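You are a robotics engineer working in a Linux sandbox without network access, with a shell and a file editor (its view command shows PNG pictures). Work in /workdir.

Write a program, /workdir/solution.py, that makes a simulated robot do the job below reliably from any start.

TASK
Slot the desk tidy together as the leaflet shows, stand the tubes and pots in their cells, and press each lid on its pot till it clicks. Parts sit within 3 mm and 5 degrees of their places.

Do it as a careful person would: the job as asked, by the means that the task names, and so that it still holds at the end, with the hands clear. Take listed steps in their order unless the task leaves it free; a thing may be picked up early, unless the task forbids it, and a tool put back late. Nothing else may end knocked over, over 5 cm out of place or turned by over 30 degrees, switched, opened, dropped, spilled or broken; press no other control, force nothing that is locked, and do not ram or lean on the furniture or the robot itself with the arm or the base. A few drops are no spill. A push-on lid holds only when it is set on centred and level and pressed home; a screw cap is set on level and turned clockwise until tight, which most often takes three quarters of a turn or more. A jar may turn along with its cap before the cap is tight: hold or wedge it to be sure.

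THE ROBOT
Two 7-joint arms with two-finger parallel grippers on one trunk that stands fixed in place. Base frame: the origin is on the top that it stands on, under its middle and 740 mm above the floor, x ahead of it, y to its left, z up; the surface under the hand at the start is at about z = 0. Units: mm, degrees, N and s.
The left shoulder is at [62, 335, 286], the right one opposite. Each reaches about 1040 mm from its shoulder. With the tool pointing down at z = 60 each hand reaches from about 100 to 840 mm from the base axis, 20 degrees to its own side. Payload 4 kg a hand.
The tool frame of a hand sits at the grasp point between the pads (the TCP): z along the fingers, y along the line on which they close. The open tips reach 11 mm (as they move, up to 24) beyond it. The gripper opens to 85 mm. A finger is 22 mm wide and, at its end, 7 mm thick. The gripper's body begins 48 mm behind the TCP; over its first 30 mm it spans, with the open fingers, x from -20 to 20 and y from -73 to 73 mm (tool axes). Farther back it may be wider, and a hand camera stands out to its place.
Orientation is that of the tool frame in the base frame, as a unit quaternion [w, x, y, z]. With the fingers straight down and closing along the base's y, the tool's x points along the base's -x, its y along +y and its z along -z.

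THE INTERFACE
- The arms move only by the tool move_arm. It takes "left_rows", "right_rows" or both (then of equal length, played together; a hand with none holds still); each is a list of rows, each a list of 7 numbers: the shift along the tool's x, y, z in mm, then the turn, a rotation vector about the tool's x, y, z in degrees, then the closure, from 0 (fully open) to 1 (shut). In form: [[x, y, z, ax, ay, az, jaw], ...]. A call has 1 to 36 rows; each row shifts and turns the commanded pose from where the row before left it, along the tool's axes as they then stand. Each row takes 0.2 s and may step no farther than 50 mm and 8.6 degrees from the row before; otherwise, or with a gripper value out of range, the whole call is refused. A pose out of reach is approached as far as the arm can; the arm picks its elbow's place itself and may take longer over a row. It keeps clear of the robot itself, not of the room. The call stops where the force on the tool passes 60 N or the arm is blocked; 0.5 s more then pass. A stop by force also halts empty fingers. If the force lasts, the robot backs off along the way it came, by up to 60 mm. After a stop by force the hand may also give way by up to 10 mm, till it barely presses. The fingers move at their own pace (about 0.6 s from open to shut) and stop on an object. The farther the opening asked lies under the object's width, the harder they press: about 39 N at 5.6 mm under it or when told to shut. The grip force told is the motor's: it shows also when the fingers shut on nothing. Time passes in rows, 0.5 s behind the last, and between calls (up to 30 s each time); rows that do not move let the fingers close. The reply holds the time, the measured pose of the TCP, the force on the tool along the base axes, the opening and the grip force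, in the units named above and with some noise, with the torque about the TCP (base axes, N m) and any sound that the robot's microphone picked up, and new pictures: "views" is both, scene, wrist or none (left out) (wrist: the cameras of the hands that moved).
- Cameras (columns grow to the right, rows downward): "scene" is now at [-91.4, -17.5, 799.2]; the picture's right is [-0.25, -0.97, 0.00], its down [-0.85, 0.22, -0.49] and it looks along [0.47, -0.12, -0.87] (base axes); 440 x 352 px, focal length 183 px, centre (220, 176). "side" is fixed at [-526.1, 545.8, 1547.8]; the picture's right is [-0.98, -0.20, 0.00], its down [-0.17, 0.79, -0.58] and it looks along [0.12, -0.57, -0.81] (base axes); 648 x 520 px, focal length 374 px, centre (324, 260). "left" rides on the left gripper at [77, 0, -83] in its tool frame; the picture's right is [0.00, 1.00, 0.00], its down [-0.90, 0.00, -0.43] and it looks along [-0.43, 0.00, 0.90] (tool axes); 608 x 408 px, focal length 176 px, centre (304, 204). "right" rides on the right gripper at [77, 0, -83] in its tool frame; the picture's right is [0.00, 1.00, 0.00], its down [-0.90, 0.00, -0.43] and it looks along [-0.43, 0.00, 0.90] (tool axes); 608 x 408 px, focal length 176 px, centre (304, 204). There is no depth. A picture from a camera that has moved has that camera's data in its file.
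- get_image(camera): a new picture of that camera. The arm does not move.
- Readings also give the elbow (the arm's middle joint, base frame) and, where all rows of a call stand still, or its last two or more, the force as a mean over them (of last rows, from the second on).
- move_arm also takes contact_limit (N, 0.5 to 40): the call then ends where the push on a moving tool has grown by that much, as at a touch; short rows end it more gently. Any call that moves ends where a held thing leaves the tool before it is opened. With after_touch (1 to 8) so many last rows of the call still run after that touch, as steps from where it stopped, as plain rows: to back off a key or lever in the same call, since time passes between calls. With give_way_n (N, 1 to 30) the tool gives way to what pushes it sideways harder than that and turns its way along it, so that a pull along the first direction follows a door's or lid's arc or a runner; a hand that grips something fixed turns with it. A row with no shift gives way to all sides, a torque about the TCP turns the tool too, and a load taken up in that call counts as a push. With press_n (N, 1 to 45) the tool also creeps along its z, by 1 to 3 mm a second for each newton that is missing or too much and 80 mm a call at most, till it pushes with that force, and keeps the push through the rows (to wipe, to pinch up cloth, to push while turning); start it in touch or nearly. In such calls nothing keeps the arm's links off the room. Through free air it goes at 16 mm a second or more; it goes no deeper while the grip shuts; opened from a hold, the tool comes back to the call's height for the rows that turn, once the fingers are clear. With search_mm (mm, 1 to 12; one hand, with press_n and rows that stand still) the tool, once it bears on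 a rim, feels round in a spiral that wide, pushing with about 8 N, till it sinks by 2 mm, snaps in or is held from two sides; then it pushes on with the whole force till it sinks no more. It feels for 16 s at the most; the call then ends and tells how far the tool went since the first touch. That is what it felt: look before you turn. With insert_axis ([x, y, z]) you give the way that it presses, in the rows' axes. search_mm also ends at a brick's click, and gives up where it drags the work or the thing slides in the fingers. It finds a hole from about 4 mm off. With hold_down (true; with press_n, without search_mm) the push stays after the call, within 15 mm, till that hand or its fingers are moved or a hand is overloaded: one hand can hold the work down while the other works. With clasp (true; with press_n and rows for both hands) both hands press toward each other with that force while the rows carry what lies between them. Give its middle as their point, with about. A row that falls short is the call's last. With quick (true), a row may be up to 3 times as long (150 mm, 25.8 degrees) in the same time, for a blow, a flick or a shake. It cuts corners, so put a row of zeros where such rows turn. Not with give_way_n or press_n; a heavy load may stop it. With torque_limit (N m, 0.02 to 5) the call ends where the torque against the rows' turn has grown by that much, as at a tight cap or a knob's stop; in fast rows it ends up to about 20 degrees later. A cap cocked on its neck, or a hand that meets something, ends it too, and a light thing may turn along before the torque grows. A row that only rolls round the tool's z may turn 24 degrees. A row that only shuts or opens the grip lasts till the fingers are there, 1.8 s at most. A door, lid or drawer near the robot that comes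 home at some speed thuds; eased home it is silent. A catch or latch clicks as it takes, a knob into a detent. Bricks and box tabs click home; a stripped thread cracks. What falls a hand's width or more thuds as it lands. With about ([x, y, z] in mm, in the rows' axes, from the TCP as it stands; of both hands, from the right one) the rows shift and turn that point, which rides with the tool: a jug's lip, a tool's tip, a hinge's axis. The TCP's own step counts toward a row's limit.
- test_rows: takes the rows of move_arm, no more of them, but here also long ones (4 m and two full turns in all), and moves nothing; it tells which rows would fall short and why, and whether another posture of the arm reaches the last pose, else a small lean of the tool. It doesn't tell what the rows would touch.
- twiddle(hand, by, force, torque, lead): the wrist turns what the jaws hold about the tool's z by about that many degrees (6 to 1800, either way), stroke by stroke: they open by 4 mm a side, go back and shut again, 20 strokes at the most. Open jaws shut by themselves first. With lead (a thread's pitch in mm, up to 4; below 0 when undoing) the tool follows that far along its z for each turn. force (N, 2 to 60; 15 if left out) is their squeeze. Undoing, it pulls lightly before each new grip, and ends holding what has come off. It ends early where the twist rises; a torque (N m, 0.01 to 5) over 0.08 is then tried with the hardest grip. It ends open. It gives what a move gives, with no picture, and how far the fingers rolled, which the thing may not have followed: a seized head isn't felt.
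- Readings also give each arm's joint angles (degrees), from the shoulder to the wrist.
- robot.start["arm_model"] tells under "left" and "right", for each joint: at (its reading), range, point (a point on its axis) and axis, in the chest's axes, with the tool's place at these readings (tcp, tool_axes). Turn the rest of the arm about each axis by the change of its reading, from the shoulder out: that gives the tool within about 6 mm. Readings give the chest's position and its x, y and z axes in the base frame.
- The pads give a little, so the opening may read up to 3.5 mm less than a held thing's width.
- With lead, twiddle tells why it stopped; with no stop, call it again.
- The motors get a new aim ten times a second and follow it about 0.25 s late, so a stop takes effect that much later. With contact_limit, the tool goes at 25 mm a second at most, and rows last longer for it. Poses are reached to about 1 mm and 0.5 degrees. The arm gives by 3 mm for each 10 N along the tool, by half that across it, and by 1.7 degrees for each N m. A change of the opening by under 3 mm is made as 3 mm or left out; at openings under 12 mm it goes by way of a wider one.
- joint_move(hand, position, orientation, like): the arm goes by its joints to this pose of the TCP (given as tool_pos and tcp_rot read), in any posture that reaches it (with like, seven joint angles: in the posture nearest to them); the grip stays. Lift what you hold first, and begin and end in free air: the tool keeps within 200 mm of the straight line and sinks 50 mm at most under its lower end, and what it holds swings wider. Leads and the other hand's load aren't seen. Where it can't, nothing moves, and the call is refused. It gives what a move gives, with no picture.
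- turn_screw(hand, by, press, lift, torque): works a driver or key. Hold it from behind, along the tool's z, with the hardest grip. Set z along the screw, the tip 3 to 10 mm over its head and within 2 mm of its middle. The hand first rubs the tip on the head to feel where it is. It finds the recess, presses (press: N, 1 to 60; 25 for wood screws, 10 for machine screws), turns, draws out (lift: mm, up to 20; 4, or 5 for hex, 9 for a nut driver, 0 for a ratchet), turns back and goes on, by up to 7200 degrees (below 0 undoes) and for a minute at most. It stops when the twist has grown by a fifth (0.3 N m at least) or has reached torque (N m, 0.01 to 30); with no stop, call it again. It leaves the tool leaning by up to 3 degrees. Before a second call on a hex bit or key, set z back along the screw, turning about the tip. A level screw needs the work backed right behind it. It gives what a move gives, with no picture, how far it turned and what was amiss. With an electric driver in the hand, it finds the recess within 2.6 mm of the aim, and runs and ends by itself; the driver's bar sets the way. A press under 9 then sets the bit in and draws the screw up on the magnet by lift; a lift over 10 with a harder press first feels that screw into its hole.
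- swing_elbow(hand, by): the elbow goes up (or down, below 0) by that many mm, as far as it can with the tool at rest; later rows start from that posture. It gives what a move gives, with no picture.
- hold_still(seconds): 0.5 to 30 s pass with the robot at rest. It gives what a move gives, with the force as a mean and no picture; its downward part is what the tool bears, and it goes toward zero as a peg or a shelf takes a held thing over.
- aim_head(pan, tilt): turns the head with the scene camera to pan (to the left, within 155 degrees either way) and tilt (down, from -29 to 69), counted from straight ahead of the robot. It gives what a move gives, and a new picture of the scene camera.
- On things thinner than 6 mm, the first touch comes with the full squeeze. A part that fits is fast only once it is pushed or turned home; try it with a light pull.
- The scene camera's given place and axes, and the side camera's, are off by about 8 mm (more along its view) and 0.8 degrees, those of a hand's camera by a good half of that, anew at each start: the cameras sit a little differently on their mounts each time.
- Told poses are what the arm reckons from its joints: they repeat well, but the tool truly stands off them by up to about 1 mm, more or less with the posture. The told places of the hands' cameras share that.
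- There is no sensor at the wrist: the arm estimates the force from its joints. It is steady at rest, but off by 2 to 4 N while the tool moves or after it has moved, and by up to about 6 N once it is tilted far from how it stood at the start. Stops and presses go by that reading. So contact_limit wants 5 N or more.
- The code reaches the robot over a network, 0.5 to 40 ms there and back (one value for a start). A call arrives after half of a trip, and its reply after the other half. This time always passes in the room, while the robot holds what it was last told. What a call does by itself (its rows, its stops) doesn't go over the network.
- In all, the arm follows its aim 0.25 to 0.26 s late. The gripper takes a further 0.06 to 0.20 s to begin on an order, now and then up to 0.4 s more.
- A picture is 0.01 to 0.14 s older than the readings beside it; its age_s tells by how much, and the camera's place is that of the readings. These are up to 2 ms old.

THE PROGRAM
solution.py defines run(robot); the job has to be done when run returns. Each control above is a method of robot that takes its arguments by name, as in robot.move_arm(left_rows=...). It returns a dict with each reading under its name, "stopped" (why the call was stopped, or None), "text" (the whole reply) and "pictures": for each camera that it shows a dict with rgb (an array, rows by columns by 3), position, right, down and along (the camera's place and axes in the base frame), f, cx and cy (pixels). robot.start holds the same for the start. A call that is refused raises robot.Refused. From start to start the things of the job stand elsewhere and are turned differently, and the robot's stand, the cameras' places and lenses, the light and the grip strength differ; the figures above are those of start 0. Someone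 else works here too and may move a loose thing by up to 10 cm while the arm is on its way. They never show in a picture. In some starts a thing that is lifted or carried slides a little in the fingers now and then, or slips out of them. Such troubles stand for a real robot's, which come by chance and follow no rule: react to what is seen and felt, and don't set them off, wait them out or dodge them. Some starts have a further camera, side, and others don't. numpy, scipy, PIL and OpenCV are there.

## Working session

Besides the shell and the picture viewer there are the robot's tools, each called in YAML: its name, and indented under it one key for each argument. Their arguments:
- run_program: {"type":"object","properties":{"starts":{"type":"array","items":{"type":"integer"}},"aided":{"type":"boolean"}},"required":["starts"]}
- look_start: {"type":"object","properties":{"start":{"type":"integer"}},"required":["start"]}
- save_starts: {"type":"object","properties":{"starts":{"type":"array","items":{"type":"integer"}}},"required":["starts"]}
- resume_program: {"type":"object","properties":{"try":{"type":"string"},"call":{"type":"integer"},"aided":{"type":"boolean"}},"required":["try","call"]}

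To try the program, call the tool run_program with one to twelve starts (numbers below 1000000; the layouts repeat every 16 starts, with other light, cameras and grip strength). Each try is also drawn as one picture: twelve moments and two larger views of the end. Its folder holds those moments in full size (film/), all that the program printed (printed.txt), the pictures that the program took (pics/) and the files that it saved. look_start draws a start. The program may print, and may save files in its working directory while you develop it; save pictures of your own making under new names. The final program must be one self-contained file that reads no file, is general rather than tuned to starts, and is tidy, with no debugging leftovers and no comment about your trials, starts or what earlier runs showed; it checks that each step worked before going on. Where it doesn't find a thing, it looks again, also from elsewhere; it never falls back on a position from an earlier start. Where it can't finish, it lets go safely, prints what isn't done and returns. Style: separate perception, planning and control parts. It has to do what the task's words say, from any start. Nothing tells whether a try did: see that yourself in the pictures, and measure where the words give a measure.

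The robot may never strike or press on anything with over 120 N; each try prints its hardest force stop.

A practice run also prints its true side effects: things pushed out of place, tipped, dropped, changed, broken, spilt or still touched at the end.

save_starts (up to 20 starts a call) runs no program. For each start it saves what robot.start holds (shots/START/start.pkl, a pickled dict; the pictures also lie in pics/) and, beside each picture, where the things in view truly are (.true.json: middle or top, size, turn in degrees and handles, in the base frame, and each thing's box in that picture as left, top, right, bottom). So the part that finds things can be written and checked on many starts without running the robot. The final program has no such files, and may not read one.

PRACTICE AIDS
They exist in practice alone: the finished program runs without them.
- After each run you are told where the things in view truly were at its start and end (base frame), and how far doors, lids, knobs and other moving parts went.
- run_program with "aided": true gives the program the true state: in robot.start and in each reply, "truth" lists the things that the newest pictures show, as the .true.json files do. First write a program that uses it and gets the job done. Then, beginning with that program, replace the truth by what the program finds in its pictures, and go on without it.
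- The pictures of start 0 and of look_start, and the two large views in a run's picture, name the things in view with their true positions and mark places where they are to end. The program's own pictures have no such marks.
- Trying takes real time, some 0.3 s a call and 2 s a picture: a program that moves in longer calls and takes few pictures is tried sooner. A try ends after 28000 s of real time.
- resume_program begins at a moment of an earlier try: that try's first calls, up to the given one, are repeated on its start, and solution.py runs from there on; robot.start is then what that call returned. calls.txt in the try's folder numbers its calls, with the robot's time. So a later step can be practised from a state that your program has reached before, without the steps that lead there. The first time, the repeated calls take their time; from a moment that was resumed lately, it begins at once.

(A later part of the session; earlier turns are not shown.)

View /workdir/pics/m.png

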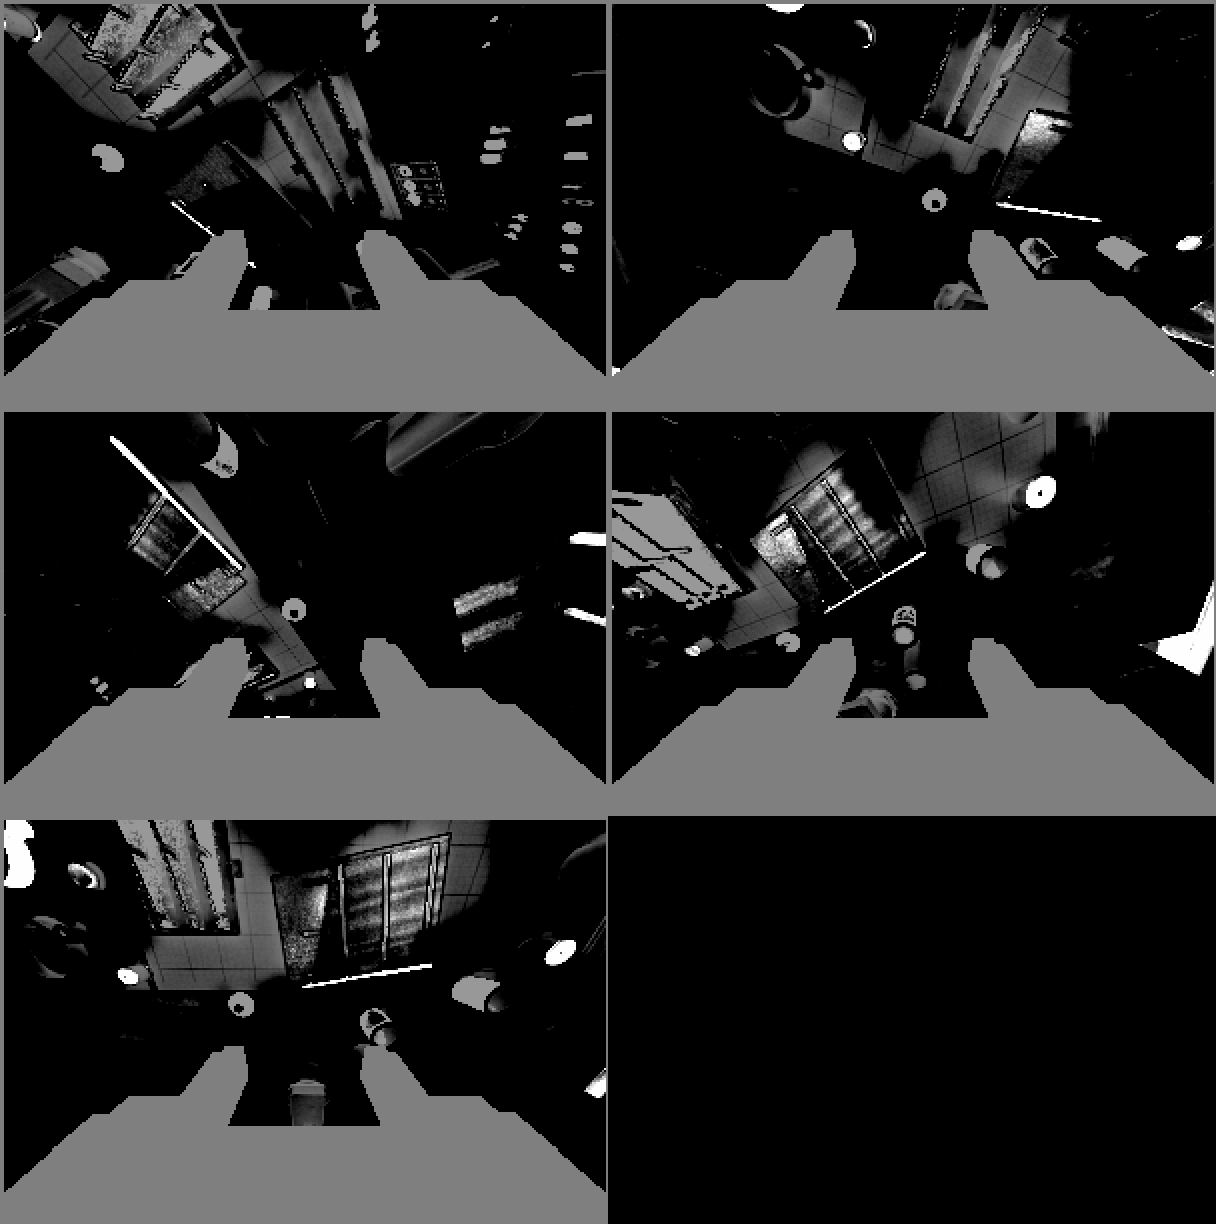

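```bash
cd /workdir/dev; cat src/20_view.py src/22_search.py
```

```text
# ======================================================================================
# Perception: pictures and the fitting of edges
# ======================================================================================

class View:
    """A picture of a hand's camera, with the pose of the tool at which it was taken."""

    def __init__(self, picture, tool, opening, mount):
        self.rgb = np.asarray(picture["rgb"], np.float32)
        self.shade = np.log(self.rgb.mean(2) + 15.0)
        self.focal = float(picture["f"])
        self.centre = np.array([picture["cx"] - 0.5, picture["cy"] - 0.5])
        self.tool, self.opening = tool, opening
        self.remount(mount)

    def remount(self, mount):
        self.mount = mount
        self.camera = self.tool @ mount
        self.free = self._free_pixels()

    def _free_pixels(self):
        """The pixels that the hand itself does not cover."""
        covered = np.zeros(self.rgb.shape[:2], np.uint8)
        for box in gripper_boxes(self.opening):
            corners = np.array(list(itertools.product(*box.T)))
            corners[:, 2] = np.maximum(corners[:, 2], -90.0)
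            pixels = self.project(corners, self.mount)
            cv2.fillConvexPoly(covered, cv2.convexHull(np.round(pixels).astype(np.int32)), 1)
        covered = cv2.dilate(covered, np.ones((7, 7), np.uint8))
        covered[:3], covered[-3:], covered[:, :3], covered[:, -3:] = 1, 1, 1, 1
        return 1 - covered

    def project(self, points, camera=None):
        local = (camera or self.camera).local(points)
        return self.centre + self.focal * local[..., :2] / np.maximum(local[..., 2:], 1.0)

    def grain(self, points):
        """How long a stretch of a level face one pixel covers at each point."""
        way = points - self.camera.pos
        depth = np.maximum(way @ self.camera.rot[:, 2], 1.0)
        return np.sqrt(depth ** 3 / np.maximum(-way[..., 2], 1.0)) / self.focal

    def pick(self, image, pixels, method=cv2.INTER_LINEAR):
        """The image's values at any array of pixel positions."""
        pixels = np.clip(pixels, -50, 5000).astype(np.float32)
        flat = pixels.reshape(len(pixels), -1, 2)
        values = cv2.remap(image, flat[..., 0], flat[..., 1], method)
        return values.reshape(pixels.shape[:-1] + image.shape[2:])

    def sees(self, points, blockers=(), margin=1.5):
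        seen = self.pick(self.free, self.project(points), cv2.INTER_NEAREST) > 0
        for blocker in blockers:
            seen &= ~blocker.hides(self.camera.pos, points, margin)
        return seen

    def colours(self, points, blockers=()):
        """The colours of those of the points that are in sight."""
        if not len(points):
            return np.zeros((0, 3), np.float32)
        return self.pick(self.rgb, self.project(points))[self.sees(points, blockers)]


@dataclass
class Edges:
    """Points on a thing's edges, in its own frame.

    Across each edge, going the way of `across`, the colour mix `mix` (weights of the logarithms
    of red, green and blue) falls; with ANY_CHANGE the colour just changes."""
    points: np.ndarray
    along: np.ndarray
    across: np.ndarray
    mix: np.ndarray
    label: np.ndarray

    def __add__(self, other):
        return Edges(*(np.concatenate(pair) for pair in zip(vars(self).values(), vars(other).values())))

    def __radd__(self, nothing):
        return self

    def __getitem__(self, chosen):
        return Edges(*(values[chosen] for values in vars(self).values()))

    def __len__(self):
        return len(self.points)

    def shifted(self, by):
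        return replace(self, points=self.points + by)


BRIGHTNESS = (0.3, 0.5, 0.2)
REDNESS = (1.0, -1.0, 0.0)
WOODINESS = (1.0, -0.5, 0.0)
GREEN = (0.0, 1.0, 0.0)
BLUE = (0.0, 0.0, 1.0)
ANY_CHANGE = (0.0, 0.0, 0.0)
FLUTES, KNOB, NOTCHES = -1, -2, -3


def line_edge(start, end, across, mix=BRIGHTNESS, label=0, spacing=5.0):
    start, end = np.array(start, float), np.array(end, float)
    count = max(1, round(np.linalg.norm(end - start) / spacing))
    share = (np.arange(count)[:, None] + 0.5) / count
    return Edges(start + share * (end - start), np.tile(unit(end - start), (count, 1)),
                 np.tile(np.array(across, float), (count, 1)), np.tile(mix, (count, 1)), np.full(count, label))


def circle_edge(radius, z, outward, mix=BRIGHTNESS, label=0, count=48):
    radial = circle(1.0, 0.0, count)
    return Edges(radius * radial + z * UP, np.cross(UP, radial), outward * radial,
                 np.tile(mix, (count, 1)), np.full(count, label))


def silhouette(view, pose, bodies, mix, label=0, spacing=4.0):
    """The outline that a thing made of convex bodies, each given by its corners, shows in the view."""
    eye, solids, outline = pose.local(view.camera.pos), [Solid(corners) for corners in bodies], []
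    for corners, solid in zip(bodies, solids):
        ring = corners[cv2.convexHull(view.project(pose.apply(corners)).astype(np.float32), returnPoints=False).ravel()]
        normals = unit(np.cross(np.roll(ring, -1, 0) - ring, ring - eye))
        edges = sum(line_edge(start, end, normal * np.sign(normal @ (start - corners.mean(0))), mix, label, spacing)
                    for start, end, normal in zip(ring, np.roll(ring, -1, 0), normals))
        for other in solids:
            if other is not solid:
                edges = edges[~other.hides(eye, 4 * edges.points - 3 * eye, 1.0)]
        outline.append(edges)
    return sum(outline)


@dataclass
class Match:
    """Where a picture shows the edge points that it could show."""
    view: View
    edges: Edges
    pixels: np.ndarray
    normals: np.ndarray
    expected: int

    def misfit(self, pose, camera=None):
        """How far each point lies outside its edge in the picture, in pixels."""
        shown = self.view.project(pose.apply(self.edges.points), camera)
        return ((shown - self.pixels) * self.normals).sum(-1)


def match_edges(view, edges, pose, reach, blockers=(), contrast=0.06):
    """Looks, up to `reach` pixels to either side of each edge point, for the steepest fall."""
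    edges = edges[view.sees(pose.apply(edges.points), blockers)]
    if not len(edges):
        return Match(view, edges, np.zeros((0, 2)), np.zeros((0, 2)), 0)
    world = pose.apply(edges.points)
    pixels = view.project(world)
    along = unit(view.project(world + 0.1 * edges.along @ pose.rot.T) - pixels)
    normals = np.stack([-along[:, 1], along[:, 0]], -1)
    normals *= np.sign(((view.project(world + 0.1 * edges.across @ pose.rot.T) - pixels) * normals).sum(-1))[:, None]
    offsets = np.arange(-reach - 1.0, reach + 1.01, 0.25)
    grid = (pixels[:, None, None] + offsets[None, :, None, None] * normals[:, None, None]
            + np.arange(-1.5, 1.6)[None, None, :, None] * along[:, None, None])
    colours = view.pick(view.rgb, grid, cv2.INTER_CUBIC).mean(2)
    steps = (colours[:, :-6] - colours[:, 6:]) / (colours.mean(1, keepdims=True) + 12.0)
    fall = np.where(edges.mix.any(1)[:, None], (steps * edges.mix[:, None]).sum(-1), np.sqrt((steps ** 2).mean(-1)))
    offsets = offsets[3:-3]
    peak = (fall[:, 1:-1] >= fall[:, :-2]) & (fall[:, 1:-1] >= fall[:, 2:])
    nearness = 1.0 - 0.4 * (offsets[1:-1] / reach) ** 2
    best = (fall[:, 1:-1] * peak * nearness).argmax(1) + 1
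    index = np.arange(len(best))
    before, at, after = fall[index, best - 1], fall[index, best], fall[index, best + 1]
    found = offsets[best] + 0.125 * np.clip((before - after) / np.minimum(before - 2 * at + after, -1e-9), -2, 2)
    good = peak[index, best - 1] & (at > contrast)
    return Match(view, edges[good], (pixels + found[:, None] * normals)[good], normals[good], len(edges))


def match_flutes(view, panel, placed, pose, reach, blockers=()):
    """Looks to either side of a panel's top edge for the zigzag of its corrugation.

    `placed` is the panel's pose in the frame of the thing that is fitted."""
    period = FLUTE / math.hypot(1.0, panel.slope)
    middles = np.arange(period - panel.half_length, panel.half_length - period, period)
    edges = Edges(placed.apply(np.c_[np.full_like(middles, panel.zigzag), middles, panel.top(middles)]),
                  *(np.tile(row, (len(middles), 1)) for row in (placed.rot[:, 1], placed.rot[:, 0], BRIGHTNESS)),
                  np.full(len(middles), FLUTES))
    world, along = pose.apply(edges.points), pose.rot @ placed.rot @ [0.0, 1.0, panel.slope]
    lengthwise = view.project(world + period * along) - view.project(world)
    facing = unit(view.camera.pos - world) @ (pose.rot @ placed.rot[:, 2])
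    seen = view.sees(world, blockers, -0.5) & (np.linalg.norm(lengthwise, axis=1) > 3.2) & (facing > 0.3)
    edges, world, lengthwise = edges[seen], world[seen], lengthwise[seen]
    if not len(edges):
        return Match(view, edges, np.zeros((0, 2)), np.zeros((0, 2)), 0)
    across = pose.rot @ placed.rot[:, 0]
    offsets, steps = 0.25 * np.arange(-4 * reach - 5, 4 * reach + 6), np.arange(-9.5, 10.0) / 8
    grid = world[:, None, None] + offsets[:, None, None] * across + period * steps[:, None] * along
    window = np.hanning(len(steps) + 2)[1:-1]
    window /= window.sum()
    shades = view.pick(view.shade, view.project(grid), cv2.INTER_CUBIC)
    waves = (shades - (shades @ window)[..., None]) @ (window * np.exp(2j * np.pi * steps))
    left, right = waves[:, :-10], waves[:, 10:]
    strength = np.abs(left - right) - np.abs(left + right)
    best = strength.argmax(1)
    good = (strength.max(1) > 0.015) & (best > 0) & (best < strength.shape[1] - 1)
    pixels = view.project(world + offsets[best + 5, None] * across)
    return Match(view, edges[good], pixels[good], unit(lengthwise[good, ::-1] * [-1, 1]), len(edges))


@dataclass
class Fit:
    pose: Pose
    matches: list

    def share(self, *labels, within=0.9):
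        """The share of the edge points in view that lie on an edge of the picture."""
        return self.count(*labels, within=within) / max(1, sum(match.expected for match in self.matches))

    def count(self, *labels, within=0.9):
        return sum(int(((np.abs(match.misfit(self.pose)) < within)
                        & (np.isin(match.edges.label, labels) | (not labels))).sum()) for match in self.matches)


FLAT = (60.0, 60.0, 0.0, 0.0, 0.0, 30.0)


def fit_edges(views, edges, guess, slack=FLAT, reaches=(5, 3, 2), blockers=(), contrast=0.06, panels=()):
    """Moves a thing from the guess till its edges, and the tops of its panels, lie on those of the pictures.

    `slack` tells how far it is expected to be off, along and about each of its own axes."""
    slack = np.array(slack, float)
    loose = slack > 0
    change, matches = np.zeros(loose.sum()), []

    def moved(values):
        six = np.zeros(6)
        six[loose] = values
        return guess.nudged(six)

    def misfits(values):
        pose = moved(values)
        return np.concatenate([match.misfit(pose) for match in matches] + [0.5 * values / slack[loose]])

    for reach in reaches:
        pose = moved(change)
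        matches = [match_edges(view, edges(view, pose) if callable(edges) else edges, pose, reach, blockers, contrast)
                   for view in views if edges is not None]
        matches += [match_flutes(view, panel, placed, pose, reach + 0.5, blockers)
                    for view in views for panel, placed in panels]
        change = least_squares(misfits, change, loss="cauchy", f_scale=reach / 4, max_nfev=25, xtol=1e-4).x
    return Fit(moved(change), matches)


class Area:
    """A grid over a part of the table."""

    def __init__(self, low, high, step=2.0):
        self.step = step
        self.x, self.y = np.meshgrid(np.arange(low[0], high[0], step), np.arange(low[1], high[1], step))

    def slopes(self, views, z, mix):
        """Which way the colour mix rises at the height z, as a mean over the views that show the place."""
        points = np.stack([self.x, self.y, np.full_like(self.x, z)], -1)
        total, seen = np.zeros((2, *self.x.shape), np.float32), np.zeros(self.x.shape, np.float32)
        for view in views:
            pixels = view.project(points)
            shown = view.pick(view.free, pixels, cv2.INTER_NEAREST) * (view.grain(points) < 5.0)
            if shown.any():
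                image = cv2.GaussianBlur(view.pick(np.log(view.rgb + 12.0) @ np.float32(mix), pixels), (0, 0), 0.8)
                slope = np.array(np.gradient(image, self.step)[::-1])
                total += shown * slope / (np.hypot(*slope) + 0.025)
                seen += shown
        return total / np.maximum(seen, min(len(views), 2.0))

    def search(self, views, edges, yaws=(0.0,), count=1, spacing=20.0):
        """The places, best first, where a thing's level edges agree with the views: (score, pose) pairs."""
        kinds, kind = np.unique(np.c_[edges.points[:, 2], edges.mix], axis=0, return_inverse=True)
        slopes = [self.slopes(views, row[0], row[1:]) for row in kinds]
        radius = math.ceil(np.linalg.norm(edges.points[:, :2], axis=1).max() / self.step) + 1
        best, best_yaw = np.full(self.x.shape, -1.0), np.zeros(self.x.shape)
        for yaw in yaws:
            cells = np.round(edges.points @ about_z(yaw).T / self.step).astype(int) + radius
            across, score = edges.across @ about_z(yaw).T, 0.0
            for index, slope in enumerate(slopes):
                chosen = kind.ravel() == index
                for axis in (0, 1):
                    kernel = np.zeros((2 * radius + 1,) * 2, np.float32)
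                    np.add.at(kernel, (cells[chosen, 1], cells[chosen, 0]), -across[chosen, axis] / len(edges))
                    score = score + cv2.filter2D(slope[axis], -1, kernel, borderType=cv2.BORDER_CONSTANT)
            best_yaw[score > best] = yaw
            best = np.maximum(best, score)
        found = []
        for _ in range(count):
            at = np.unravel_index(best.argmax(), best.shape)
            found.append((float(best[at]), level(self.x[at], self.y[at], 0.0, best_yaw[at])))
            best[np.hypot(self.x - self.x[at], self.y - self.y[at]) < spacing] = -1.0
        return found


def around(place, radius, step=2.0):
    return Area(place[:2] - radius, place[:2] + radius, step)


TABLE = ((-40.0, -520.0), (700.0, 440.0))
```

```bash
cd /workdir/dev; cat src/25_base.py src/26_parts.py src/28_held.py
```

```text
# ======================================================================================
# Perception: the base
# ======================================================================================

GROOVE_EDGE, SIDE_EDGE, BACK_EDGE, RED_EDGE, RIM_EDGE = range(5)


def base_edges(outline):
    (hu, hv), (gu, gv), z = BASE_HALF, GROOVE_HALF, BASE_TOP
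    edges = sum(line_edge([u + s * gu, -gv + 5, z], [u + s * gu, gv - 5, z], [-s, 0, 0], label=GROOVE_EDGE)
                for u in GROOVES for s in (-1, 1))
    edges += sum(line_edge([s * hu, -gv + 4, z], [s * hu, hv - 4, z], [s, 0, 0], outline, SIDE_EDGE) for s in (-1, 1))
    edges += line_edge([-hu + 4, hv, z], [hu - 4, hv, z], [0, 1, 0], outline, BACK_EDGE, 3)
    edges += sum(line_edge([u + 7, -gv, z], [u + PITCH - 7, -gv, z], [0, -1, 0], GREEN, RED_EDGE, 3)
                 for u in GROOVES[:-1])
    edges += sum(line_edge([s * hu, -hv + 1.5, z], [s * hu, -gv - 1.5, z], [s, 0, 0], REDNESS, RED_EDGE, 0.7)
                 for s in (-1, 1))
    return edges + line_edge([-hu + 4, -hv, z], [hu - 4, -hv, z], [0, -1, 0], REDNESS, RED_EDGE, 3)


BASE_EDGES = base_edges(BRIGHTNESS)
SHADED_BASE_EDGES = base_edges(WOODINESS)


def calibrate(views, base):
    """The camera's true mount and the base's pose, from views of the bare base.

    The last of the unknowns is how far the bright edges seem to have spread."""
    start = views[0].mount
    places = [fit_edges([view], BASE_EDGES, base, (60, 60, 8, 0, 0, 30), (7, 5, 3, 2)) for view in views]
    matches = [place.matches[0] for place in places if place.share() > 0.5]
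    slack = np.array([5.0, 5.0, 8.0, 1.0, 1.0, 1.0, 50.0, 50.0, 30.0, 1.0])

    def unpack(values):
        return start.nudged(values[:6]), base.at_height(0.0) @ level(*values[6:8], 0.0, values[8])

    def misfits(values):
        mount, pose = unpack(values)
        return np.concatenate([match.misfit(pose, match.view.tool @ mount) + values[9] * (match.edges.mix[:, 1] > 0)
                               for match in matches])

    values = np.zeros(len(slack))
    for scale in (2.0, 0.5, 0.4):
        values = least_squares(lambda v: np.r_[misfits(v), 0.3 * v / slack], values, loss="soft_l1", f_scale=scale).x
        mount, pose = unpack(values)
        for view in views:
            view.remount(mount)
        matches = [match_edges(view, BASE_EDGES, pose, 2) for view in views]
    return mount, Fit(pose, matches)


def redness(views, base, v, blockers=()):
    """How red the views show a line across the base's top; 0 where it is hidden."""
    points = base.apply([[u, v, BASE_TOP] for u in np.arange(-90.0, 91.0, 6.0)])
    colours = np.concatenate([view.colours(points, blockers) for view in views]) + 12.0
    return np.median(np.log(colours) @ REDNESS) if len(colours) > 5 else 0.0


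def front_redness(views, base):
    """How much redder the views show the base's front edge than its back edge."""
    return redness(views, base, -FRONT_STRIPE) - redness(views, base, FRONT_STRIPE)


def find_bare_base(view):
    """The base as one view shows it, with a camera that may sit some way off its told place."""
    plain = BASE_EDGES[BASE_EDGES.label == GROOVE_EDGE]
    (_, guess), = Area(*TABLE, 3.0).search([view], BASE_EDGES[BASE_EDGES.label != RED_EDGE], np.arange(0.0, 180.0, 3.0))
    guess = fit_edges([view], plain, guess, (60, 0, 10, 0, 0, 30), (3, 2)).pose
    fits = [fit_edges([view], BASE_EDGES, guess.nudged([0, along, 0, 0, 0, yaw]), (60, 60, 10, 0, 0, 30), (3, 2, 2))
            for yaw in (0.0, 180.0) for along in (-3.5, 3.5)]
    return max(fits, key=lambda fit: front_redness([view], fit.pose) + fit.share())


def tidy_edges(scene):
    """The base's edges that the fitted panels leave open, and the rims of the fitted cups."""
    edges = SHADED_BASE_EDGES
    for part, pose in scene.fitted.items():
        if part in SLOPING:
            edges = edges[(edges.label != GROOVE_EDGE) | (np.abs(edges.points[:, 0] - pose.pos[0]) > 5.0)]
        elif isinstance(part, Cup):
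            edges += circle_edge(CUP_BORE, part.height, -1.0, label=RIM_EDGE, count=24).shifted(pose.pos)
    return edges


def fit_tidy(views, scene, guess, blockers=(), reaches=(4, 3, 2), grid_only=False):
    """The base's pose near the guess, by its own edges and by the tops of the panels in it."""
    blockers = [*blockers, *replace(scene, base=guess.shifted(-2.0 * UP)).solids()]
    panels = [(part, part.home) for part in scene.fitted if isinstance(part, Panel)]
    edges = None if grid_only and len(panels) == len(SLOPING + SLOTTED) else tidy_edges(scene)
    return fit_edges(views, edges, guess, (2, 2, 0, 0, 0, 1), reaches, blockers, panels=panels)


def measure_play(views, scene):
    """The base's own pose in the frame of its grid, by as much of its outline as shows from above."""
    edges = base_edges(ANY_CHANGE)
    fit = fit_edges(views, edges[edges.label != GROOVE_EDGE], scene.base @ scene.play, (1.5, 1.5, 0, 0, 0, 1),
                    (3, 2, 2), scene.solids())
    note('play', fit, scene.base.inverse() @ fit.pose)
    return scene.base.inverse() @ fit.pose if fit.share() > 0.6 and apart(fit.pose, scene.base) < 4.0 else scene.play


def tidy_likelihood(fit, views, blockers):
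    """How well edges and red stripe bear a pose of the base out."""
    stripe = np.clip(redness(views, fit.pose, -FRONT_STRIPE, blockers), 0.0, 0.6)
    return fit.share() * min(1.0, fit.count() / 60) * (1.0 + 0.7 * stripe)


def follow_tidy(views, scene, blockers=()):
    """The base's pose about where it was; along the grooves, one side of the red stripe may pass for the other."""
    fits = [fit_tidy(views, scene, scene.base @ level(0.0, along, 0.0), blockers) for along in (0.0, -7.0, 7.0)]
    blockers = [*blockers, *scene.solids()]
    return max(fits, key=lambda fit: tidy_likelihood(fit, views, blockers) - 0.01 * apart(fit.pose, scene.base))


def find_tidy(views, scene, blockers=()):
    """The base's pose after it has been moved."""
    yaws = scene.base.yaw + np.arange(-60.0, 61.0, 3.0)
    places = around(scene.base.pos, 140.0, 3.0).search(views, tidy_edges(scene), yaws, count=8, spacing=10.0)
    fits = [fit_tidy(views, scene, place, blockers, (6, 4, 3, 2)) for _, place in places]
    best = max(fits, key=lambda fit: tidy_likelihood(fit, views, blockers))
    return follow_tidy(views, replace(scene, base=best.pose), blockers)


# ======================================================================================
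# Perception: racks and standing parts
# ======================================================================================

def tray_edges(rack, z, mix):
    corners = block(rack.half, 0.0)[[0, 2, 6, 4]] + z * UP
    return sum(line_edge(a + 3 * unit(b - a), b - 3 * unit(b - a), unit((a + b) * [1, 1, 0]), mix, spacing=3.0)
               for a, b in zip(corners, np.roll(corners, -1, 0)))


def fit_rack(views, rack, guess, panels):
    """The rack's pose near the guess, by its tray and by the panels that still stand in it."""
    seats = [(panel, rack.seat(panel)) for panel in panels]
    blockers = [Solid((guess @ seat).apply(panel.corners())) for panel, seat in seats]
    return fit_edges(views, tray_edges(rack, RACK_TOP, (0.6, 0.4, 0.0)), guess, FLAT, (4, 2, 2), blockers, panels=seats)


def find_rack(views, rack, base):
    """The full rack's pose by its outline against the mat, which hardly tells its front from its back."""
    bodies = [block(rack.half, RACK_TOP)] + [rack.seat(panel).apply(panel.corners()) for panel in rack.panels]
    rim = tray_edges(rack, 0.7 * RACK_TOP, REDNESS)
    places = Area(*TABLE, 3.0).search(views, rim, np.arange(0.0, 180.0, 3.0), count=6, spacing=40.0)
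    fits = [fit_edges(views, lambda view, pose: silhouette(view, pose, bodies, REDNESS), spun(place, spin),
                      FLAT, (4, 2, 2), contrast=0.12)
            for _, place in places for spin in (0.0, 180.0) if apart(place, base) > 100.0]
    return max(fits, key=Fit.share).pose


def fit_rack_both_ways(views, rack, place):
    """The full rack fitted either way round; the way that shows more of its panels' tops comes first."""
    fits = [fit_rack(views, rack, spun(place, spin), rack.panels) for spin in (0.0, 180.0)]
    return sorted(fits, key=lambda fit: -fit.count(FLUTES))


def fit_standing_panel(views, panel, guess, blockers=()):
    """Where the top edge of a panel lies, across its board, when it stands or leans in a groove."""
    return max((fit_edges(views, None, guess.nudged([0, 0, 0, 0, lean, 0]), (3, 0, 0, 0, 0, 2), (3, 2), blockers,
                          panels=[(panel, level(0, 0, 0))]) for lean in (0.0, -4.5, 4.5, -9.0, 9.0)), key=Fit.count)


def top_offset(panel, pose, upright):
    """How far to the side of its upright place a panel's top edge is."""
    return abs(upright.local(pose.apply(panel.height * UP))[0])


def tint(part, colours):
    """How well each of the colours agrees with the part's, from 0 to 1."""
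    hue, saturation, _ = cv2.cvtColor(np.float32(colours)[None] / 255.0, cv2.COLOR_RGB2HSV)[0].T
    own, spread, least = part.colour
    return np.exp(-(wrap(hue - own) / spread) ** 2) * np.clip((saturation - least) / 0.15, 0.0, 1.0)


def chroma(part):
    """The colour mix in which the part stands out, whatever the light."""
    logs = np.log(cv2.cvtColor(np.float32([[[part.colour[0], 0.65, 1.0]]]), cv2.COLOR_HSV2RGB)[0, 0])
    return tuple(2.0 * (logs - logs.mean()) / np.ptp(logs))


def colour_share(part, views, pose, blockers=()):
    """How much of a cup's wall, or of a lid's disc, shows the part's colour."""
    colours = []
    for view in views:
        if isinstance(part, Lid):
            points = np.r_[circle(13.0, LID_DISC), circle(18.0, LID_DISC)]
        else:
            points = np.concatenate([circle(CUP_RADIUS, z) for z in np.linspace(8.0, part.height - 8.0, 6)])
            facing = (unit(pose.local(view.camera.pos) - points) * points)[:, :2].sum(1) / CUP_RADIUS
            points = points[facing > 0.15]
        colours.append(view.colours(pose.apply(points), blockers))
    colours = np.concatenate(colours)
    return float(tint(part, colours).mean()) if len(colours) > 8 else 0.0


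def top_edges(part):
    """The edges of a cup's white rim, or of a lid's disc."""
    if isinstance(part, Lid):
        return circle_edge(CUP_RADIUS, (PLUG + LID_DISC) / 2, 1.0, chroma(part))
    return circle_edge(CUP_BORE, part.height, -1.0) + circle_edge(CUP_RADIUS, part.height, 1.0, BLUE)


def fit_round(views, part, guess, blockers=(), reaches=(4, 2, 2)):
    """A cup's or a lid's pose near the guess."""
    def lid_edges(view, pose):
        disc = silhouette(view, pose, [cylinder(CUP_RADIUS, PLUG, LID_DISC)], ANY_CHANGE, spacing=3.0)
        return disc + circle_edge(KNOB_RADIUS, part.height, 1.0, BLUE, KNOB, 20)

    edges = lid_edges if isinstance(part, Lid) else top_edges(part)
    return fit_edges(views, edges, guess, (20, 20, 0, 0, 0, 0), reaches, blockers, 0.12)


@dataclass
class Sighting:
    sureness: float
    pose: Pose


def sight_round(views, part, guess, blockers=()):
    """A cup or a lid near the guess, and how sure it is by shape and colour that it is this one."""
    fit = fit_round(views, part, guess, blockers)
    shape = fit.share(within=1.2) * min(1.0, fit.count(within=1.2) / 16)
    if isinstance(part, Lid):
        shape *= 0.7 * min(1.0, 6.0 * fit.share(KNOB, within=1.2))
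    return Sighting(shape * colour_share(part, views, fit.pose, blockers), fit.pose)


def find_round(views, part, area, scene, z=0.0):
    """The likeliest place in the area for a cup or a lid that stands at the height z."""
    taken = [pose for other, pose in scene.poses(but=[part]).items()
             if not isinstance(other, Panel) and pose.pos[2] + other.height > z + 5.0]
    places = [place.at_height(z) for _, place in area.search(views, top_edges(part).shifted(z * UP), count=8)
              if all(apart(place, pose) > 35.0 for pose in taken)]
    sightings = [sight_round(views, part, place, scene.solids(but=[part])) for place in places]
    return max(sightings, key=by_sureness, default=Sighting(0.0, None))


def flute_pattern(view, panel, held, along):
    """The zigzag on a held panel's top edge at these places along it, free of light and shade."""
    across = panel.zigzag + np.array([-1.3, 0.0, 1.3])
    points = np.stack(np.broadcast_arrays(across, along[:, None], panel.top(along)[:, None]), -1)
    pixels = view.project(held.apply(points), view.mount)
    left, middle, right = view.pick(view.shade, pixels, cv2.INTER_CUBIC).T
    pattern = np.array([left - right, 0.5 * (left + middle + right) / 3])
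    pattern -= gaussian_filter1d(pattern, 12.0)
    return pattern / np.sqrt(gaussian_filter1d((pattern ** 2).sum(0), 16.0) + 0.03 ** 2)


def panel_slip(panel, held, before, now):
    """The panel's pose in the tool's frame, from how its top edge has moved since the view `before`.

    A slip is a shift along the panel, a shift up it and a turn about the pads.  Points in the
    panel's plane are complex numbers here."""
    along = np.arange(-panel.half_length - 25.0, panel.half_length + 25.0, 0.25)
    chosen = np.flatnonzero(np.abs(along) < panel.half_length + 1.0)[::3]
    old, edge = flute_pattern(before, panel, held, along)[:, chosen], along[chosen] + 1j * panel.top(along[chosen])
    coarse = np.array(list(itertools.product(np.arange(-12, 12.1, 0.75), np.arange(-2, 2.1), np.arange(-12, 12.1))))
    fine = np.array(list(itertools.product(np.linspace(-1, 1, 9), repeat=3)))

    def likeliest(sunk, *grids):
        lowered = held @ level(0.0, 0.0, -sunk)
        new, pads = flute_pattern(now, panel, lowered, along), lowered.local([0.0, 0.0, 10.0])
        eye, pivot, slip = lowered.local(now.mount.pos) @ [0, 1, 1j], pads @ [0, 1, 1j], np.zeros(3)
        for grid in grids:
            slips = slip + grid
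            slipped = (edge - pivot) * np.exp(1j * np.radians(slips[:, 2:])) + pivot + slips[:, :1] + 1j * slips[:, 1:2]
            ray = slipped - eye
            seen_at = eye.real + ray.real * (panel.top(eye.real) - eye.imag) / (ray.imag - panel.slope * ray.real)
            scores = (sum(np.interp(seen_at, along, b) @ a for a, b in zip(old, new)) / len(chosen)
                      - np.linalg.norm((slips - [0.0, sunk, 0.0]) * [0.012, 0.003, 0.012], axis=1))
            slip = slips[scores.argmax()]
        return scores.max(), lowered @ Pose(pads + [0.0, *slip[:2]], turn([slip[2], 0.0, 0.0])) @ level(*-pads)

    score, pose = max((likeliest(sunk, coarse, fine) for sunk in np.arange(-4.0, 29.0, 4.0)), key=first)
    return pose if score > likeliest(0.0, np.zeros((1, 3)))[0] + 0.03 else held


@dataclass
class Hold:
    """A part in a hand: the fingers' opening, the tool's pose in the part's frame as taken and as it now is,
    and for a panel held by its top the view at the grip."""
    part: Part
    opening: float
    taken: Pose
    grasp: Pose
    reference: View = None

    def update(self, view):
        if self.reference:
            self.grasp = panel_slip(self.part, self.taken.inverse(), self.reference, view).inverse()

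    def pose(self, tool):
        return tool @ self.grasp.inverse()

    def solid(self, tool):
        return Solid(self.pose(tool).apply(self.part.corners()))
```

```bash
cd /workdir/dev; cp -r src /tmp/src_031; cat > e.py <<'E'
from ed import *
sub('22','''        """Which way the colour mix rises at the height z, as a mean over the views that show the place."""
        points = np.stack([self.x, self.y, np.full_like(self.x, z)], -1)
        total, seen = np.zeros((2, *self.x.shape), np.float32), np.zeros(self.x.shape, np.float32)
''','''        """Which way the colour mix rises at the height z, as a mean over the views that show the place.

        Ways are complex numbers here.  For ANY_CHANGE they are squared, which makes opposite ways alike."""
        points = np.stack([self.x, self.y, np.full_like(self.x, z)], -1)
        total, seen = np.zeros(self.x.shape, np.complex64), np.zeros(self.x.shape, np.float32)
''')
cut('22','''                image = cv2.GaussianBlur(view.pick(np.log''','''                seen += shown''','''                image = cv2.GaussianBlur(view.pick(np.log(view.rgb + 12.0), pixels), (0, 0), 0.8)
                slopes = np.gradient(image, self.step, axis=1) + 1j * np.gradient(image, self.step, axis=0)
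                slope, weak = (slopes @ mix, 0.025) if np.any(mix) else ((slopes ** 2).mean(-1), 0.02 ** 2)
                total += shown * slope / (np.abs(slope) + weak)
''')
cut('22','''            across, score = edges.across''','''            best_yaw[score > best]''','''            across, score = edges.across @ about_z(yaw).T @ [1, 1j, 0], 0.0
            wanted = np.where(edges.mix.any(1), -across, across ** 2) / len(edges)
            for index, slope in enumerate(slopes):
                chosen, kernel = kind.ravel() == index, np.zeros((2 * radius + 1,) * 2, np.complex64)
                np.add.at(kernel, (cells[chosen, 1], cells[chosen, 0]), wanted[chosen])
                score = score + sum(cv2.filter2D(part(slope), -1, part(kernel), borderType=cv2.BORDER_CONSTANT)
                                    for part in (np.real, np.imag))
''')
sub('20','''    def shifted(self, by):
        return replace(self, points=self.points + by)
''','''    def shifted(self, by):
        return replace(self, points=self.points + by)

    def placed(self, pose):
        return Edges(pose.apply(self.points), self.along @ pose.rot.T, self.across @ pose.rot.T, self.mix, self.label)
''')
sub('27','''def find_any_way(''','''def flat_guesses(views, panel, place, reach):
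    """Poses round a place in which a panel, lying flat on the table or on a tray, has its edges borne out best."""
    for face, z in itertools.product((1.0, -1.0), (BOARD / 2, BASE_TOP + BOARD / 2)):
        flat = Pose(z * UP, turn([0.0, -90.0 * face, 0.0])) @ level(*-panel.middle)
        edges = panel_lines(panel, face * BOARD / 2, 2.0).placed(flat)
        edges = replace(edges, points=edges.points.round(3))
        for _, found in around(place, reach + 50.0).search(views, edges, np.arange(0.0, 360.0, 2.0), count=2):
            yield found @ flat


def find_any_way(''')
sub('27','''    if isinstance(part, Panel):
        for groove in''','''    if isinstance(part, Panel):
        verdicts += [judged(guess) for guess in flat_guesses(views, part, place, reach)]
        for groove in''')
E
python3 e.py; cat > b.py <<'E'
from dd import *
import time
C=cases([(31,117)])
c=C[0]; J=[]
sol_mod.note=lambda t,*a: J.append(a)
t=time.time(); G=list(flat_guesses(c.views,c.part,c.place,150.)); print(time.time()-t)
for g in G: print(g.pos,g.rot[:,1])
t=time.time();s=find_any_way(c.views,c.part,c.scene,c.place,150.); print(s.sureness,s.pose.pos,time.time()-t)
for p,f,sc,fav in J[16:24]: print(f.pose.pos,round(f.pose.tilt),round(f.share(),2),f.count(),f.count(NOTCHES),f.count(FLUTES),round(sc,2),fav)
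E
python3 b.py | cut -c1-900; ls ../runs/*/scenes.pkl | wc -l
```

```text
3.1772892475128174
[282.15 -52.37   2.  ] [-1.   -0.07  0.  ]
[ 309.08 -104.28    2.  ] [1.   0.03 0.  ]
[ 302.05 -100.23   17.  ] [1.   0.07 0.  ]
[ 312.05 -154.23   17.  ] [1.   0.07 0.  ]
[ 291.82 -109.22    2.  ] [-0.96 -0.28  0.  ]
[ 307.33 -105.13    2.  ] [0.97 0.24 0.  ]
[277.17  39.55  17.  ] [0.99 0.1  0.  ]
[371.67 -89.44  17.  ] [ 0.17 -0.98  0.  ]
0.44460146567399494 [276.43  39.77  16.99] 13.86219334602356
[282.15 -52.37   2.  ] 90 0.28 7 0 0 0.01 1.0
[ 306.69 -101.04    6.64] 101 0.81 51 1 0 -0.78 1.0
[ 302.09 -100.57   15.96] 91 0.49 141 0 2 -0.16 1.0
[ 315.58 -156.57   12.82] 99 0.7 120 0 0 0.13 1.0
[ 291.02 -107.88   11.1 ] 91 0.94 73 0 0 0.3 1.0
[ 306.54 -105.32    1.93] 90 1.0 1 0 0 -0.02 1.0
[276.44  39.74  17.17] 90 0.89 477 113 8 0.25 1.0
[374.44 -91.45  10.74] 91 0.55 161 39 0 0.07 1.0
61
```

```bash
cd /workdir/dev; cat > e.py <<'E'
from ed import *
sub('27','''        self.supports = KDTree(self.tops)
''','''        self.supports, self.trays = KDTree(self.tops), [Solid(tray) for tray in scene.trays()]
''')
sub('27','''    def _panel_scores(''','''    def _buried(self, points):
        """How much more of each row of points lies inside a tray than that of a panel in a groove does."""
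        inside = np.any([(points @ tray.normals.T + tray.offsets).max(-1) < -1.5 for tray in self.trays], 0)
        return (inside.mean(1) - 0.35).clip(0.0)

    def _panel_scores(''')
sub('27','''- 0.1 * self._cuts(middles, axes).clip(max=5)
''','''- 0.1 * self._cuts(middles, axes).clip(max=5) - 2.0 * self._buried(inside)
''')
E
python3 e.py; cat > a.py <<'E'
# regression of the search for fallen panels: new code against the logged outcome
from dd import *
import re
run=sys.argv[1]; n,s=map(int,re.match(r'.*/(\d+)_start(\d+)',run).groups())
if n==30: sys.exit()
old={}
for l in open(run+'/log.txt'):
    m=re.match(r'\d+ v(\d+) +searched .*panel( \d)? (\d\.\d\d) .*err\[(.*)\]',l)
    if m: old[int(m[1])+1]=(float(m[3]),np.linalg.norm(np.array(m[4].split(),float)))
seen=[]
for c in cases([(n,s)]):
    if not isinstance(c.part,Panel) or not c.truth or len(c.views)<2 or c.n not in old: continue
    t=np.array(c.truth['centre'])
    if any(np.linalg.norm(t-u)<6 for u in seen) or np.linalg.norm((t-c.place)[:2])>120: continue
    seen.append(t)
    r=find_any_way(c.views,c.part,c.scene,c.place,150.)
    e=np.linalg.norm(r.pose.apply([0,0,36.5 if c.part in SLOPING else c.part.height/2])-t)
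    print(n,s,c.n,c.part.name.replace(' ','_'),c.truth['tilt'],f'{old[c.n][0]:.2f} {old[c.n][1]:.1f} {r.sureness:.2f} {e:.1f}',flush=True)
E
sed -i 's#open(./tmp/sol_mod.py.,.w.).write(src); sys.path.insert(0,./tmp.)#import tempfile; _d=tempfile.mkdtemp(); open(_d+"/sol_mod.py","w").write(src); sys.path.insert(0,_d)#' dv.py; head -5 dv.py
mkdir -p /tmp/reg; rm -rf /tmp/reg/*; cp -r /workdir/dev/src /tmp/reg/src; sed 's#/workdir/dev/src#/tmp/reg/src#' dv.py > /tmp/reg/dv.py; cp dd.py a.py /tmp/reg/
cd /tmp/reg; (ls -d /workdir/runs/0{2,3}*/scenes.pkl /workdir/runs/01[6-9]*/scenes.pkl | sort -r | xargs -n1 dirname | OMP_NUM_THREADS=1 OPENBLAS_NUM_THREADS=1 xargs -P2 -n1 python3 a.py > out.txt 2> err.txt &) ; sleep 5; cat err.txt
```

```text
import sys,pickle,glob,numpy as np,cv2,types,os
sys.path.insert(0,'/workdir/dev')
src=''.join(open(f).read() for f in sorted(glob.glob('/workdir/dev/src/*.py')))
import tempfile; _d=tempfile.mkdtemp(); open(_d+"/sol_mod.py","w").write(src); sys.path.insert(0,_d)
from sol_mod import *
```

```bash
cd /workdir/dev; cat > e.py <<'E'
from ed import *
cut('35','def edge_grips(panel, pose):','def hand_points','''def edge_grips(panel, pose):
    """Grips across a lying panel, from edge to edge: (cost, the tool's pose, the width).

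    Where it leans, the hand leans with it more or less: a skew grip holds badly, a leaning hand meets the table."""
    lengthwise = pose.rot @ unit(np.array([0.0, 1.0, panel.slope / 2]))
    flat_way = unit(np.cross(UP, lengthwise))
    slant = math.degrees(math.asin(upper_face(pose) * pose.rot[:, 0] @ flat_way))
    leans = (0.0, slant / 2, slant) if abs(slant) > 5.0 else (0.0,)
    for along, side, lean in itertools.product(np.arange(-4, 5) * 17.5, (1.0, -1.0), leans):
        if 0.0 <= along * side < panel.half_length - 15.0:
            closing = turn(lean * lengthwise) @ flat_way
            axes = np.array([side * lengthwise, -side * closing, np.cross(closing, lengthwise)]).T
            corners = [[x, along, z] for x in (-BOARD / 2, BOARD / 2) for z in (0.0, panel.top(along))]
            section = pose.apply(corners) @ axes
            width = np.ptp(section[:, 1]) + 11.0 * panel.slope
            middle = [*section.mean(0)[:2], section[:, 2].max() + 0.5 - tip_reach(width)]
            uphill = -np.clip(lean / 8.0, -2.5, 2.5) * closing
            yield max(0.0, abs(slant - lean) - 5.0) + 0.03 * lean ** 2, Pose(axes @ middle + uphill, axes), width


''')
cut('35','def ways_to_pass(','def poses_beside','''def ways_to_pass(panel, pose, scene, arms, points):
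    """The edge grips on a lying panel with which one hand can hold it out, top edge first, to the other."""
    for (cost, tool, width), (giver, taker) in itertools.product(edge_grips(panel, pose), (arms, arms[::-1])):
        rolled = turn([45.0 * giver.mirror, 0.0, 0.0]) @ about_z(90.0 * upper_face(pose) * giver.mirror)
        for yaw in (0.0, 30.0, -30.0, 55.0, -55.0) if pose_cost(giver, tool, width) < AWKWARD else ():
            meeting = Pose(MEETING_PLACE, about_z(yaw) @ rolled)
            holding = meeting @ pose.inverse() @ tool
            strain = pose_cost(giver, holding, width) + 0.3 * abs(yaw)
            plan = strain < AWKWARD and plan_passing(panel, meeting, holding, width, taker, scene, points)
            if plan:
                yield Pinch(giver, tool, width, meeting, cost + strain + 0.4 * plan.cost)
                break


def plan_handover(panel, scene, arms):
    """How to pick a lying panel up and pass it to the other hand; None if the fingers have no room at its edges."""
    pose, points = scene.loose[panel], obstacles(panel, scene, arms)
    things = np.r_[points, rims(scene, pose.apply(panel.corners()))]
    pinches = [replace(pinch, cost=pinch.cost + pose_cost(pinch.arm, pinch.tool, pinch.width + 11.0, things))
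               for pinch in ways_to_pass(panel, pose, scene, arms, points)]
    return min((pinch for pinch in pinches if pinch.cost < 1.3 * CRAMPED), key=by_cost, default=None)


''')
sub('35','''def best_plan(''','''def rims(scene, corners):
    """Points just under the tops of the trays, unless the part with these corners lies as high."""
    tops = [np.linspace(np.linspace(*tray[[1, 3]], 40), np.linspace(*tray[[5, 7]], 40), 40).reshape(-1, 3)
            for tray in scene.trays(BASE_TOP - 2.5)]
    return np.concatenate(tops)[:None if corners[:, 2].min() < BASE_TOP - 5.0 else 0]


def best_plan(''')
sub('35','''    pinches = list(ways_to_pass(panel, flat, scene, arms, points))
''','''    pinches = list(ways_to_pass(panel, flat, scene, arms, points))
    in_the_way = np.r_[points, rims(scene, flat.apply(panel.corners()))]
''')
sub('35','pinch.width + 20.0, points)','pinch.width + 20.0, in_the_way)')
sub('50','if np.linalg.norm(arm.pose.pos - pinch.tool.pos) < 3.5:','if np.linalg.norm(arm.pose.pos - pinch.tool.pos) < 5.0:')
E
python3 e.py; cat > b.py <<'E'
from dd import *
from sy import setup
import time
_,arms=setup(3)
for run,ns in (((31,115),(30,53,89,94)),((31,120),(30,)),((31,116),(61,104))):
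 for c in cases([run]):
  if c.n in ns:
    s=find_any_way(c.views,c.part,c.scene,c.place,150.); sc=c.scene; p=panel=c.part; pose=sc.loose[p]=s.pose
    t=time.time();q=plan_handover(p,sc,arms)
    print(run,c.n,pose.pos,round(pose.tilt),q and (q.arm.side,round(q.cost),q.tool.pos,round(180-q.tool.tilt),round(q.width),q.goal.rot[:,2],'closing.normal',round(q.tool.rot[:,1]@pose.rot[:,0],2),'tips',q.tool.apply([[0,k*(q.width/2+9),tip_reach(q.width+11)] for k in(-1,1)])[:,2]),round(time.time()-t,1),flush=True)
    pickle.dump((run,c.n,pose.pos,pose.rot),open(f'/tmp/pose_{run[1]}_{c.n}.pkl','wb'))
E
python3 b.py; cat /tmp/reg/out.txt | wc -l
```

```text
(31, 115) 30 [356.61 263.43  22.18] 106 None 12.6
(31, 115) 53 [324.64  94.92   4.3 ] 75 ('left', 94, array([302.27,  79.86,  21.64]), 4, 58, array([ 0.  , -0.71,  0.71]), 'closing.normal', np.float64(0.25), 'tips', array([4.81, 4.81])) 13.6
(31, 115) 89 [356.56 262.63  20.8 ] 104 None 15.6
(31, 115) 94 [291.83 273.21  18.49] 107 ('right', 45, array([263.18, 301.  ,  17.89]), 9, 47, array([-0.58,  0.41,  0.71]), 'closing.normal', np.float64(0.43), 'tips', array([-6.23,  3.42])) 14.9
(31, 120) 30 [241.48 -67.79  18.58] 104 ('left', 92, array([267.51, -83.5 ,  23.73]), 1, 53, array([ 0.  , -0.71,  0.71]), 'closing.normal', np.float64(0.24), 'tips', array([5.85, 5.85])) 3.6
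24bash: 13830 Killed                     python3 b.py
```

```bash
cd /workdir/dev; cat > e.py <<'E'
from ed import *
sub('35','closing = turn(lean * lengthwise) @ flat_way','closing = turn(-lean * np.cross(flat_way, UP)) @ flat_way')
E
python3 - <<'E'
import numpy as np
from scipy.spatial.transform import Rotation as R
L=np.array([1,0,0.]);UP=np.array([0,0,1.]);f=np.cross(UP,L); n=R.from_rotvec([-15,0,0],degrees=True).apply(UP); print(f,n,n@f, R.from_rotvec(-15*L,degrees=True).apply(f)@n)
E
cat > e.py <<'E'
from ed import *
sub('35','slant = math.degrees(math.asin(upper_face(pose) * pose.rot[:, 0] @ flat_way))','slant = -math.degrees(math.asin(upper_face(pose) * pose.rot[:, 0] @ flat_way))')
sub('35','uphill = -np.clip(','uphill = np.clip(')
E
python3 e.py; cat > b.py <<'E'
from dv import *
from sy import setup
import time
_,arms=setup(3)
P={p.name:p for p in PARTS}
def scene(run,n):
    with open(rundir(run)+'/scenes.pkl','rb') as fh:
        while True:
            d=pickle.load(fh)
            if d['n']==n: return P[d['part']],Scene(Pose(*d['base']),{r:Pose(*p) for r,p in zip(RACKS,d['racks'])},{P[n]:Pose(*q) for n,q in d['loose'].items()},{P[n]:P[n].home for n in d['fitted']})
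if __name__=='__main__':
  for f in sorted(glob.glob('/tmp/pose_*.pkl')):
    run,n,pos,rot=pickle.load(open(f,'rb')); p,sc=scene(run,n); pose=sc.loose[p]=Pose(pos,rot)
    t=time.time();q=plan_handover(p,sc,arms)
    print(run,n,pose.pos,round(pose.tilt),q and (q.arm.side,round(q.cost),q.tool.pos,round(180-q.tool.tilt),round(q.width),q.goal.rot[:,2],'closing.normal',round(q.tool.rot[:,1]@pose.rot[:,0],2),'tips',q.tool.apply([[0,k*(q.width/2+9),tip_reach(q.width+11)] for k in(-1,1)])[:,2]),round(time.time()-t,1),flush=True)
E
python3 b.py; cat /tmp/reg/out.txt
```

```text
[0. 1. 0.] [0.         0.25881905 0.96592583] 0.25881904510252074 -1.1273892090146501e-17
(31, 115) 30 [356.61 263.43  22.18] 106 None 13.8
(31, 115) 53 [324.64  94.92   4.3 ] 75 ('left', 40, array([304.24,  81.47,  28.33]), 15, 58, array([ 0.  , -0.71,  0.71]), 'closing.normal', np.float64(-0.0), 'tips', array([ 2.58, 21.91])) 14.2
(31, 115) 89 [356.56 262.63  20.8 ] 104 ('left', 41, array([356.26, 290.63,  27.47]), 7, 58, array([ 0.35, -0.61,  0.71]), 'closing.normal', np.float64(-0.12), 'tips', array([ 6.33, 15.59])) 10.8
(31, 115) 94 [291.83 273.21  18.49] 107 ('right', 67, array([263.35, 303.43,  20.94]), 2, 49, array([-0.58,  0.41,  0.71]), 'closing.normal', np.float64(0.29), 'tips', array([1.92, 1.92])) 15.7
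(31, 120) 30 [241.48 -67.79  18.58] 104 ('left', 17, array([284.  , -76.83,  30.68]), 14, 50, array([ 0.  , -0.71,  0.71]), 'closing.normal', np.float64(0.0), 'tips', array([20.72,  4.17])) 11.2
31 121 30 sloping_panel_1 90 0.66 2.7 0.66 2.7
31 122 30 sloping_panel_1 52 0.85 1.2 0.86 1.2
31 121 49 sloping_panel_2 0 0.64 0.5 0.64 0.6
31 122 51 sloping_panel_2 26 0.78 1.2 0.83 1.1
31 121 64 sloping_panel_3 8 0.49 0.6 0.49 0.6
31 122 67 sloping_panel_3 90 0.76 2.0 0.77 2.0
31 121 79 sloping_panel_4 0 0.67 0.7 0.67 0.7
31 122 86 sloping_panel_4 0 0.82 0.9 0.82 0.9
31 121 98 tall_slotted_panel 27 0.84 0.7 0.84 0.6
31 122 105 tall_slotted_panel 0 0.53 0.2 0.53 0.2
31 121 118 medium_slotted_panel 3 0.52 0.8 0.52 0.8
31 122 124 medium_slotted_panel 54 0.87 0.8 0.87 0.8
31 121 124 medium_slotted_panel 53 0.72 1.4 0.71 1.3
31 122 139 low_slotted_panel 0 0.39 0.2 0.39 0.2
31 121 129 medium_slotted_panel 31 0.80 1.8 0.81 1.8
31 122 147 low_slotted_panel 90 0.98 0.6 0.98 0.7
31 120 30 sloping_panel_1 104 0.94 1.1 0.94 1.2
31 121 145 low_slotted_panel 105 0.72 1.1 0.72 1.1
31 120 83 sloping_panel_2 5 0.42 9.1 0.42 9.1
31 119 30 sloping_panel_1 0 0.71 0.8 0.71 0.8
31 120 99 sloping_panel_3 0 0.63 1.3 0.63 1.3
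31 119 45 sloping_panel_2 90 0.83 0.9 0.83 0.9
31 120 114 sloping_panel_4 5 0.42 0.4 0.42 0.4
31 119 64 sloping_panel_3 29 0.89 0.4 0.88 0.4
31 120 166 sloping_panel_1 105 0.94 0.8 0.94 0.8
31 119 80 sloping_panel_4 90 0.62 3.6 0.54 2.8
31 118 30 sloping_panel_1 0 0.49 0.7 0.49 0.7
31 119 103 tall_slotted_panel 0 0.71 0.6 0.71 0.5
31 118 45 sloping_panel_2 0 0.37 0.5 0.37 0.5
31 119 123 medium_slotted_panel 0 0.54 0.4 0.54 0.5
31 118 60 sloping_panel_3 57 0.76 0.9 0.76 0.9
```

```bash
cd /workdir/dev; cat > e.py <<'E'
from b import *
run,n,pos,rot=pickle.load(open('/tmp/pose_115_30.pkl','rb')); p,sc=scene(run,n); pose=sc.loose[p]=Pose(pos,rot)
points=obstacles(p,sc,arms); things = np.r_[points, rims(sc, pose.apply(p.corners()))]
for q in ways_to_pass(p,pose,sc,arms,points):
    print(q.arm.side,round(pose.local(q.tool.pos)[1]),round(q.tool.heading),round(180-q.tool.tilt),round(q.cost),q.goal.rot[:,2],round(pose_cost(q.arm,q.tool,q.width+11,points)),round(pose_cost(q.arm,q.tool,q.width+11,things)))
print(sc.loose.keys().__len__(),[ (k.name,v.pos) for k,v in sc.loose.items() if np.linalg.norm(v.pos-pos)<120])
E
python3 e.py
```

```text
left 0 -171 2 37 [ 0.35 -0.61  0.71] 245 245
left 0 -171 8 28 [ 0.35 -0.61  0.71] 116 116
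left 18 -171 2 41 [ 0.35 -0.61  0.71] 238 238
left 18 -171 8 35 [ 0.35 -0.61  0.71] 120 120
16 [('sloping panel 2', array([355.04, 228.64,   6.  ])), ('sloping panel 3', array([355.13, 194.42,   6.  ])), ('sloping panel 4', array([355.23, 160.55,   6.  ])), ('sloping panel 1', array([356.61, 263.43,  22.18]))]
```

```bash
sleep 570; wc -l /tmp/reg/out.txt; tail -1 /tmp/reg/out.txt; cat /tmp/reg/err.txt | tail -3
```

```text
104 /tmp/reg/out.txt
19 60 148 medium_slotted_panel 24 0.42 117.4 0.77 0.5
```

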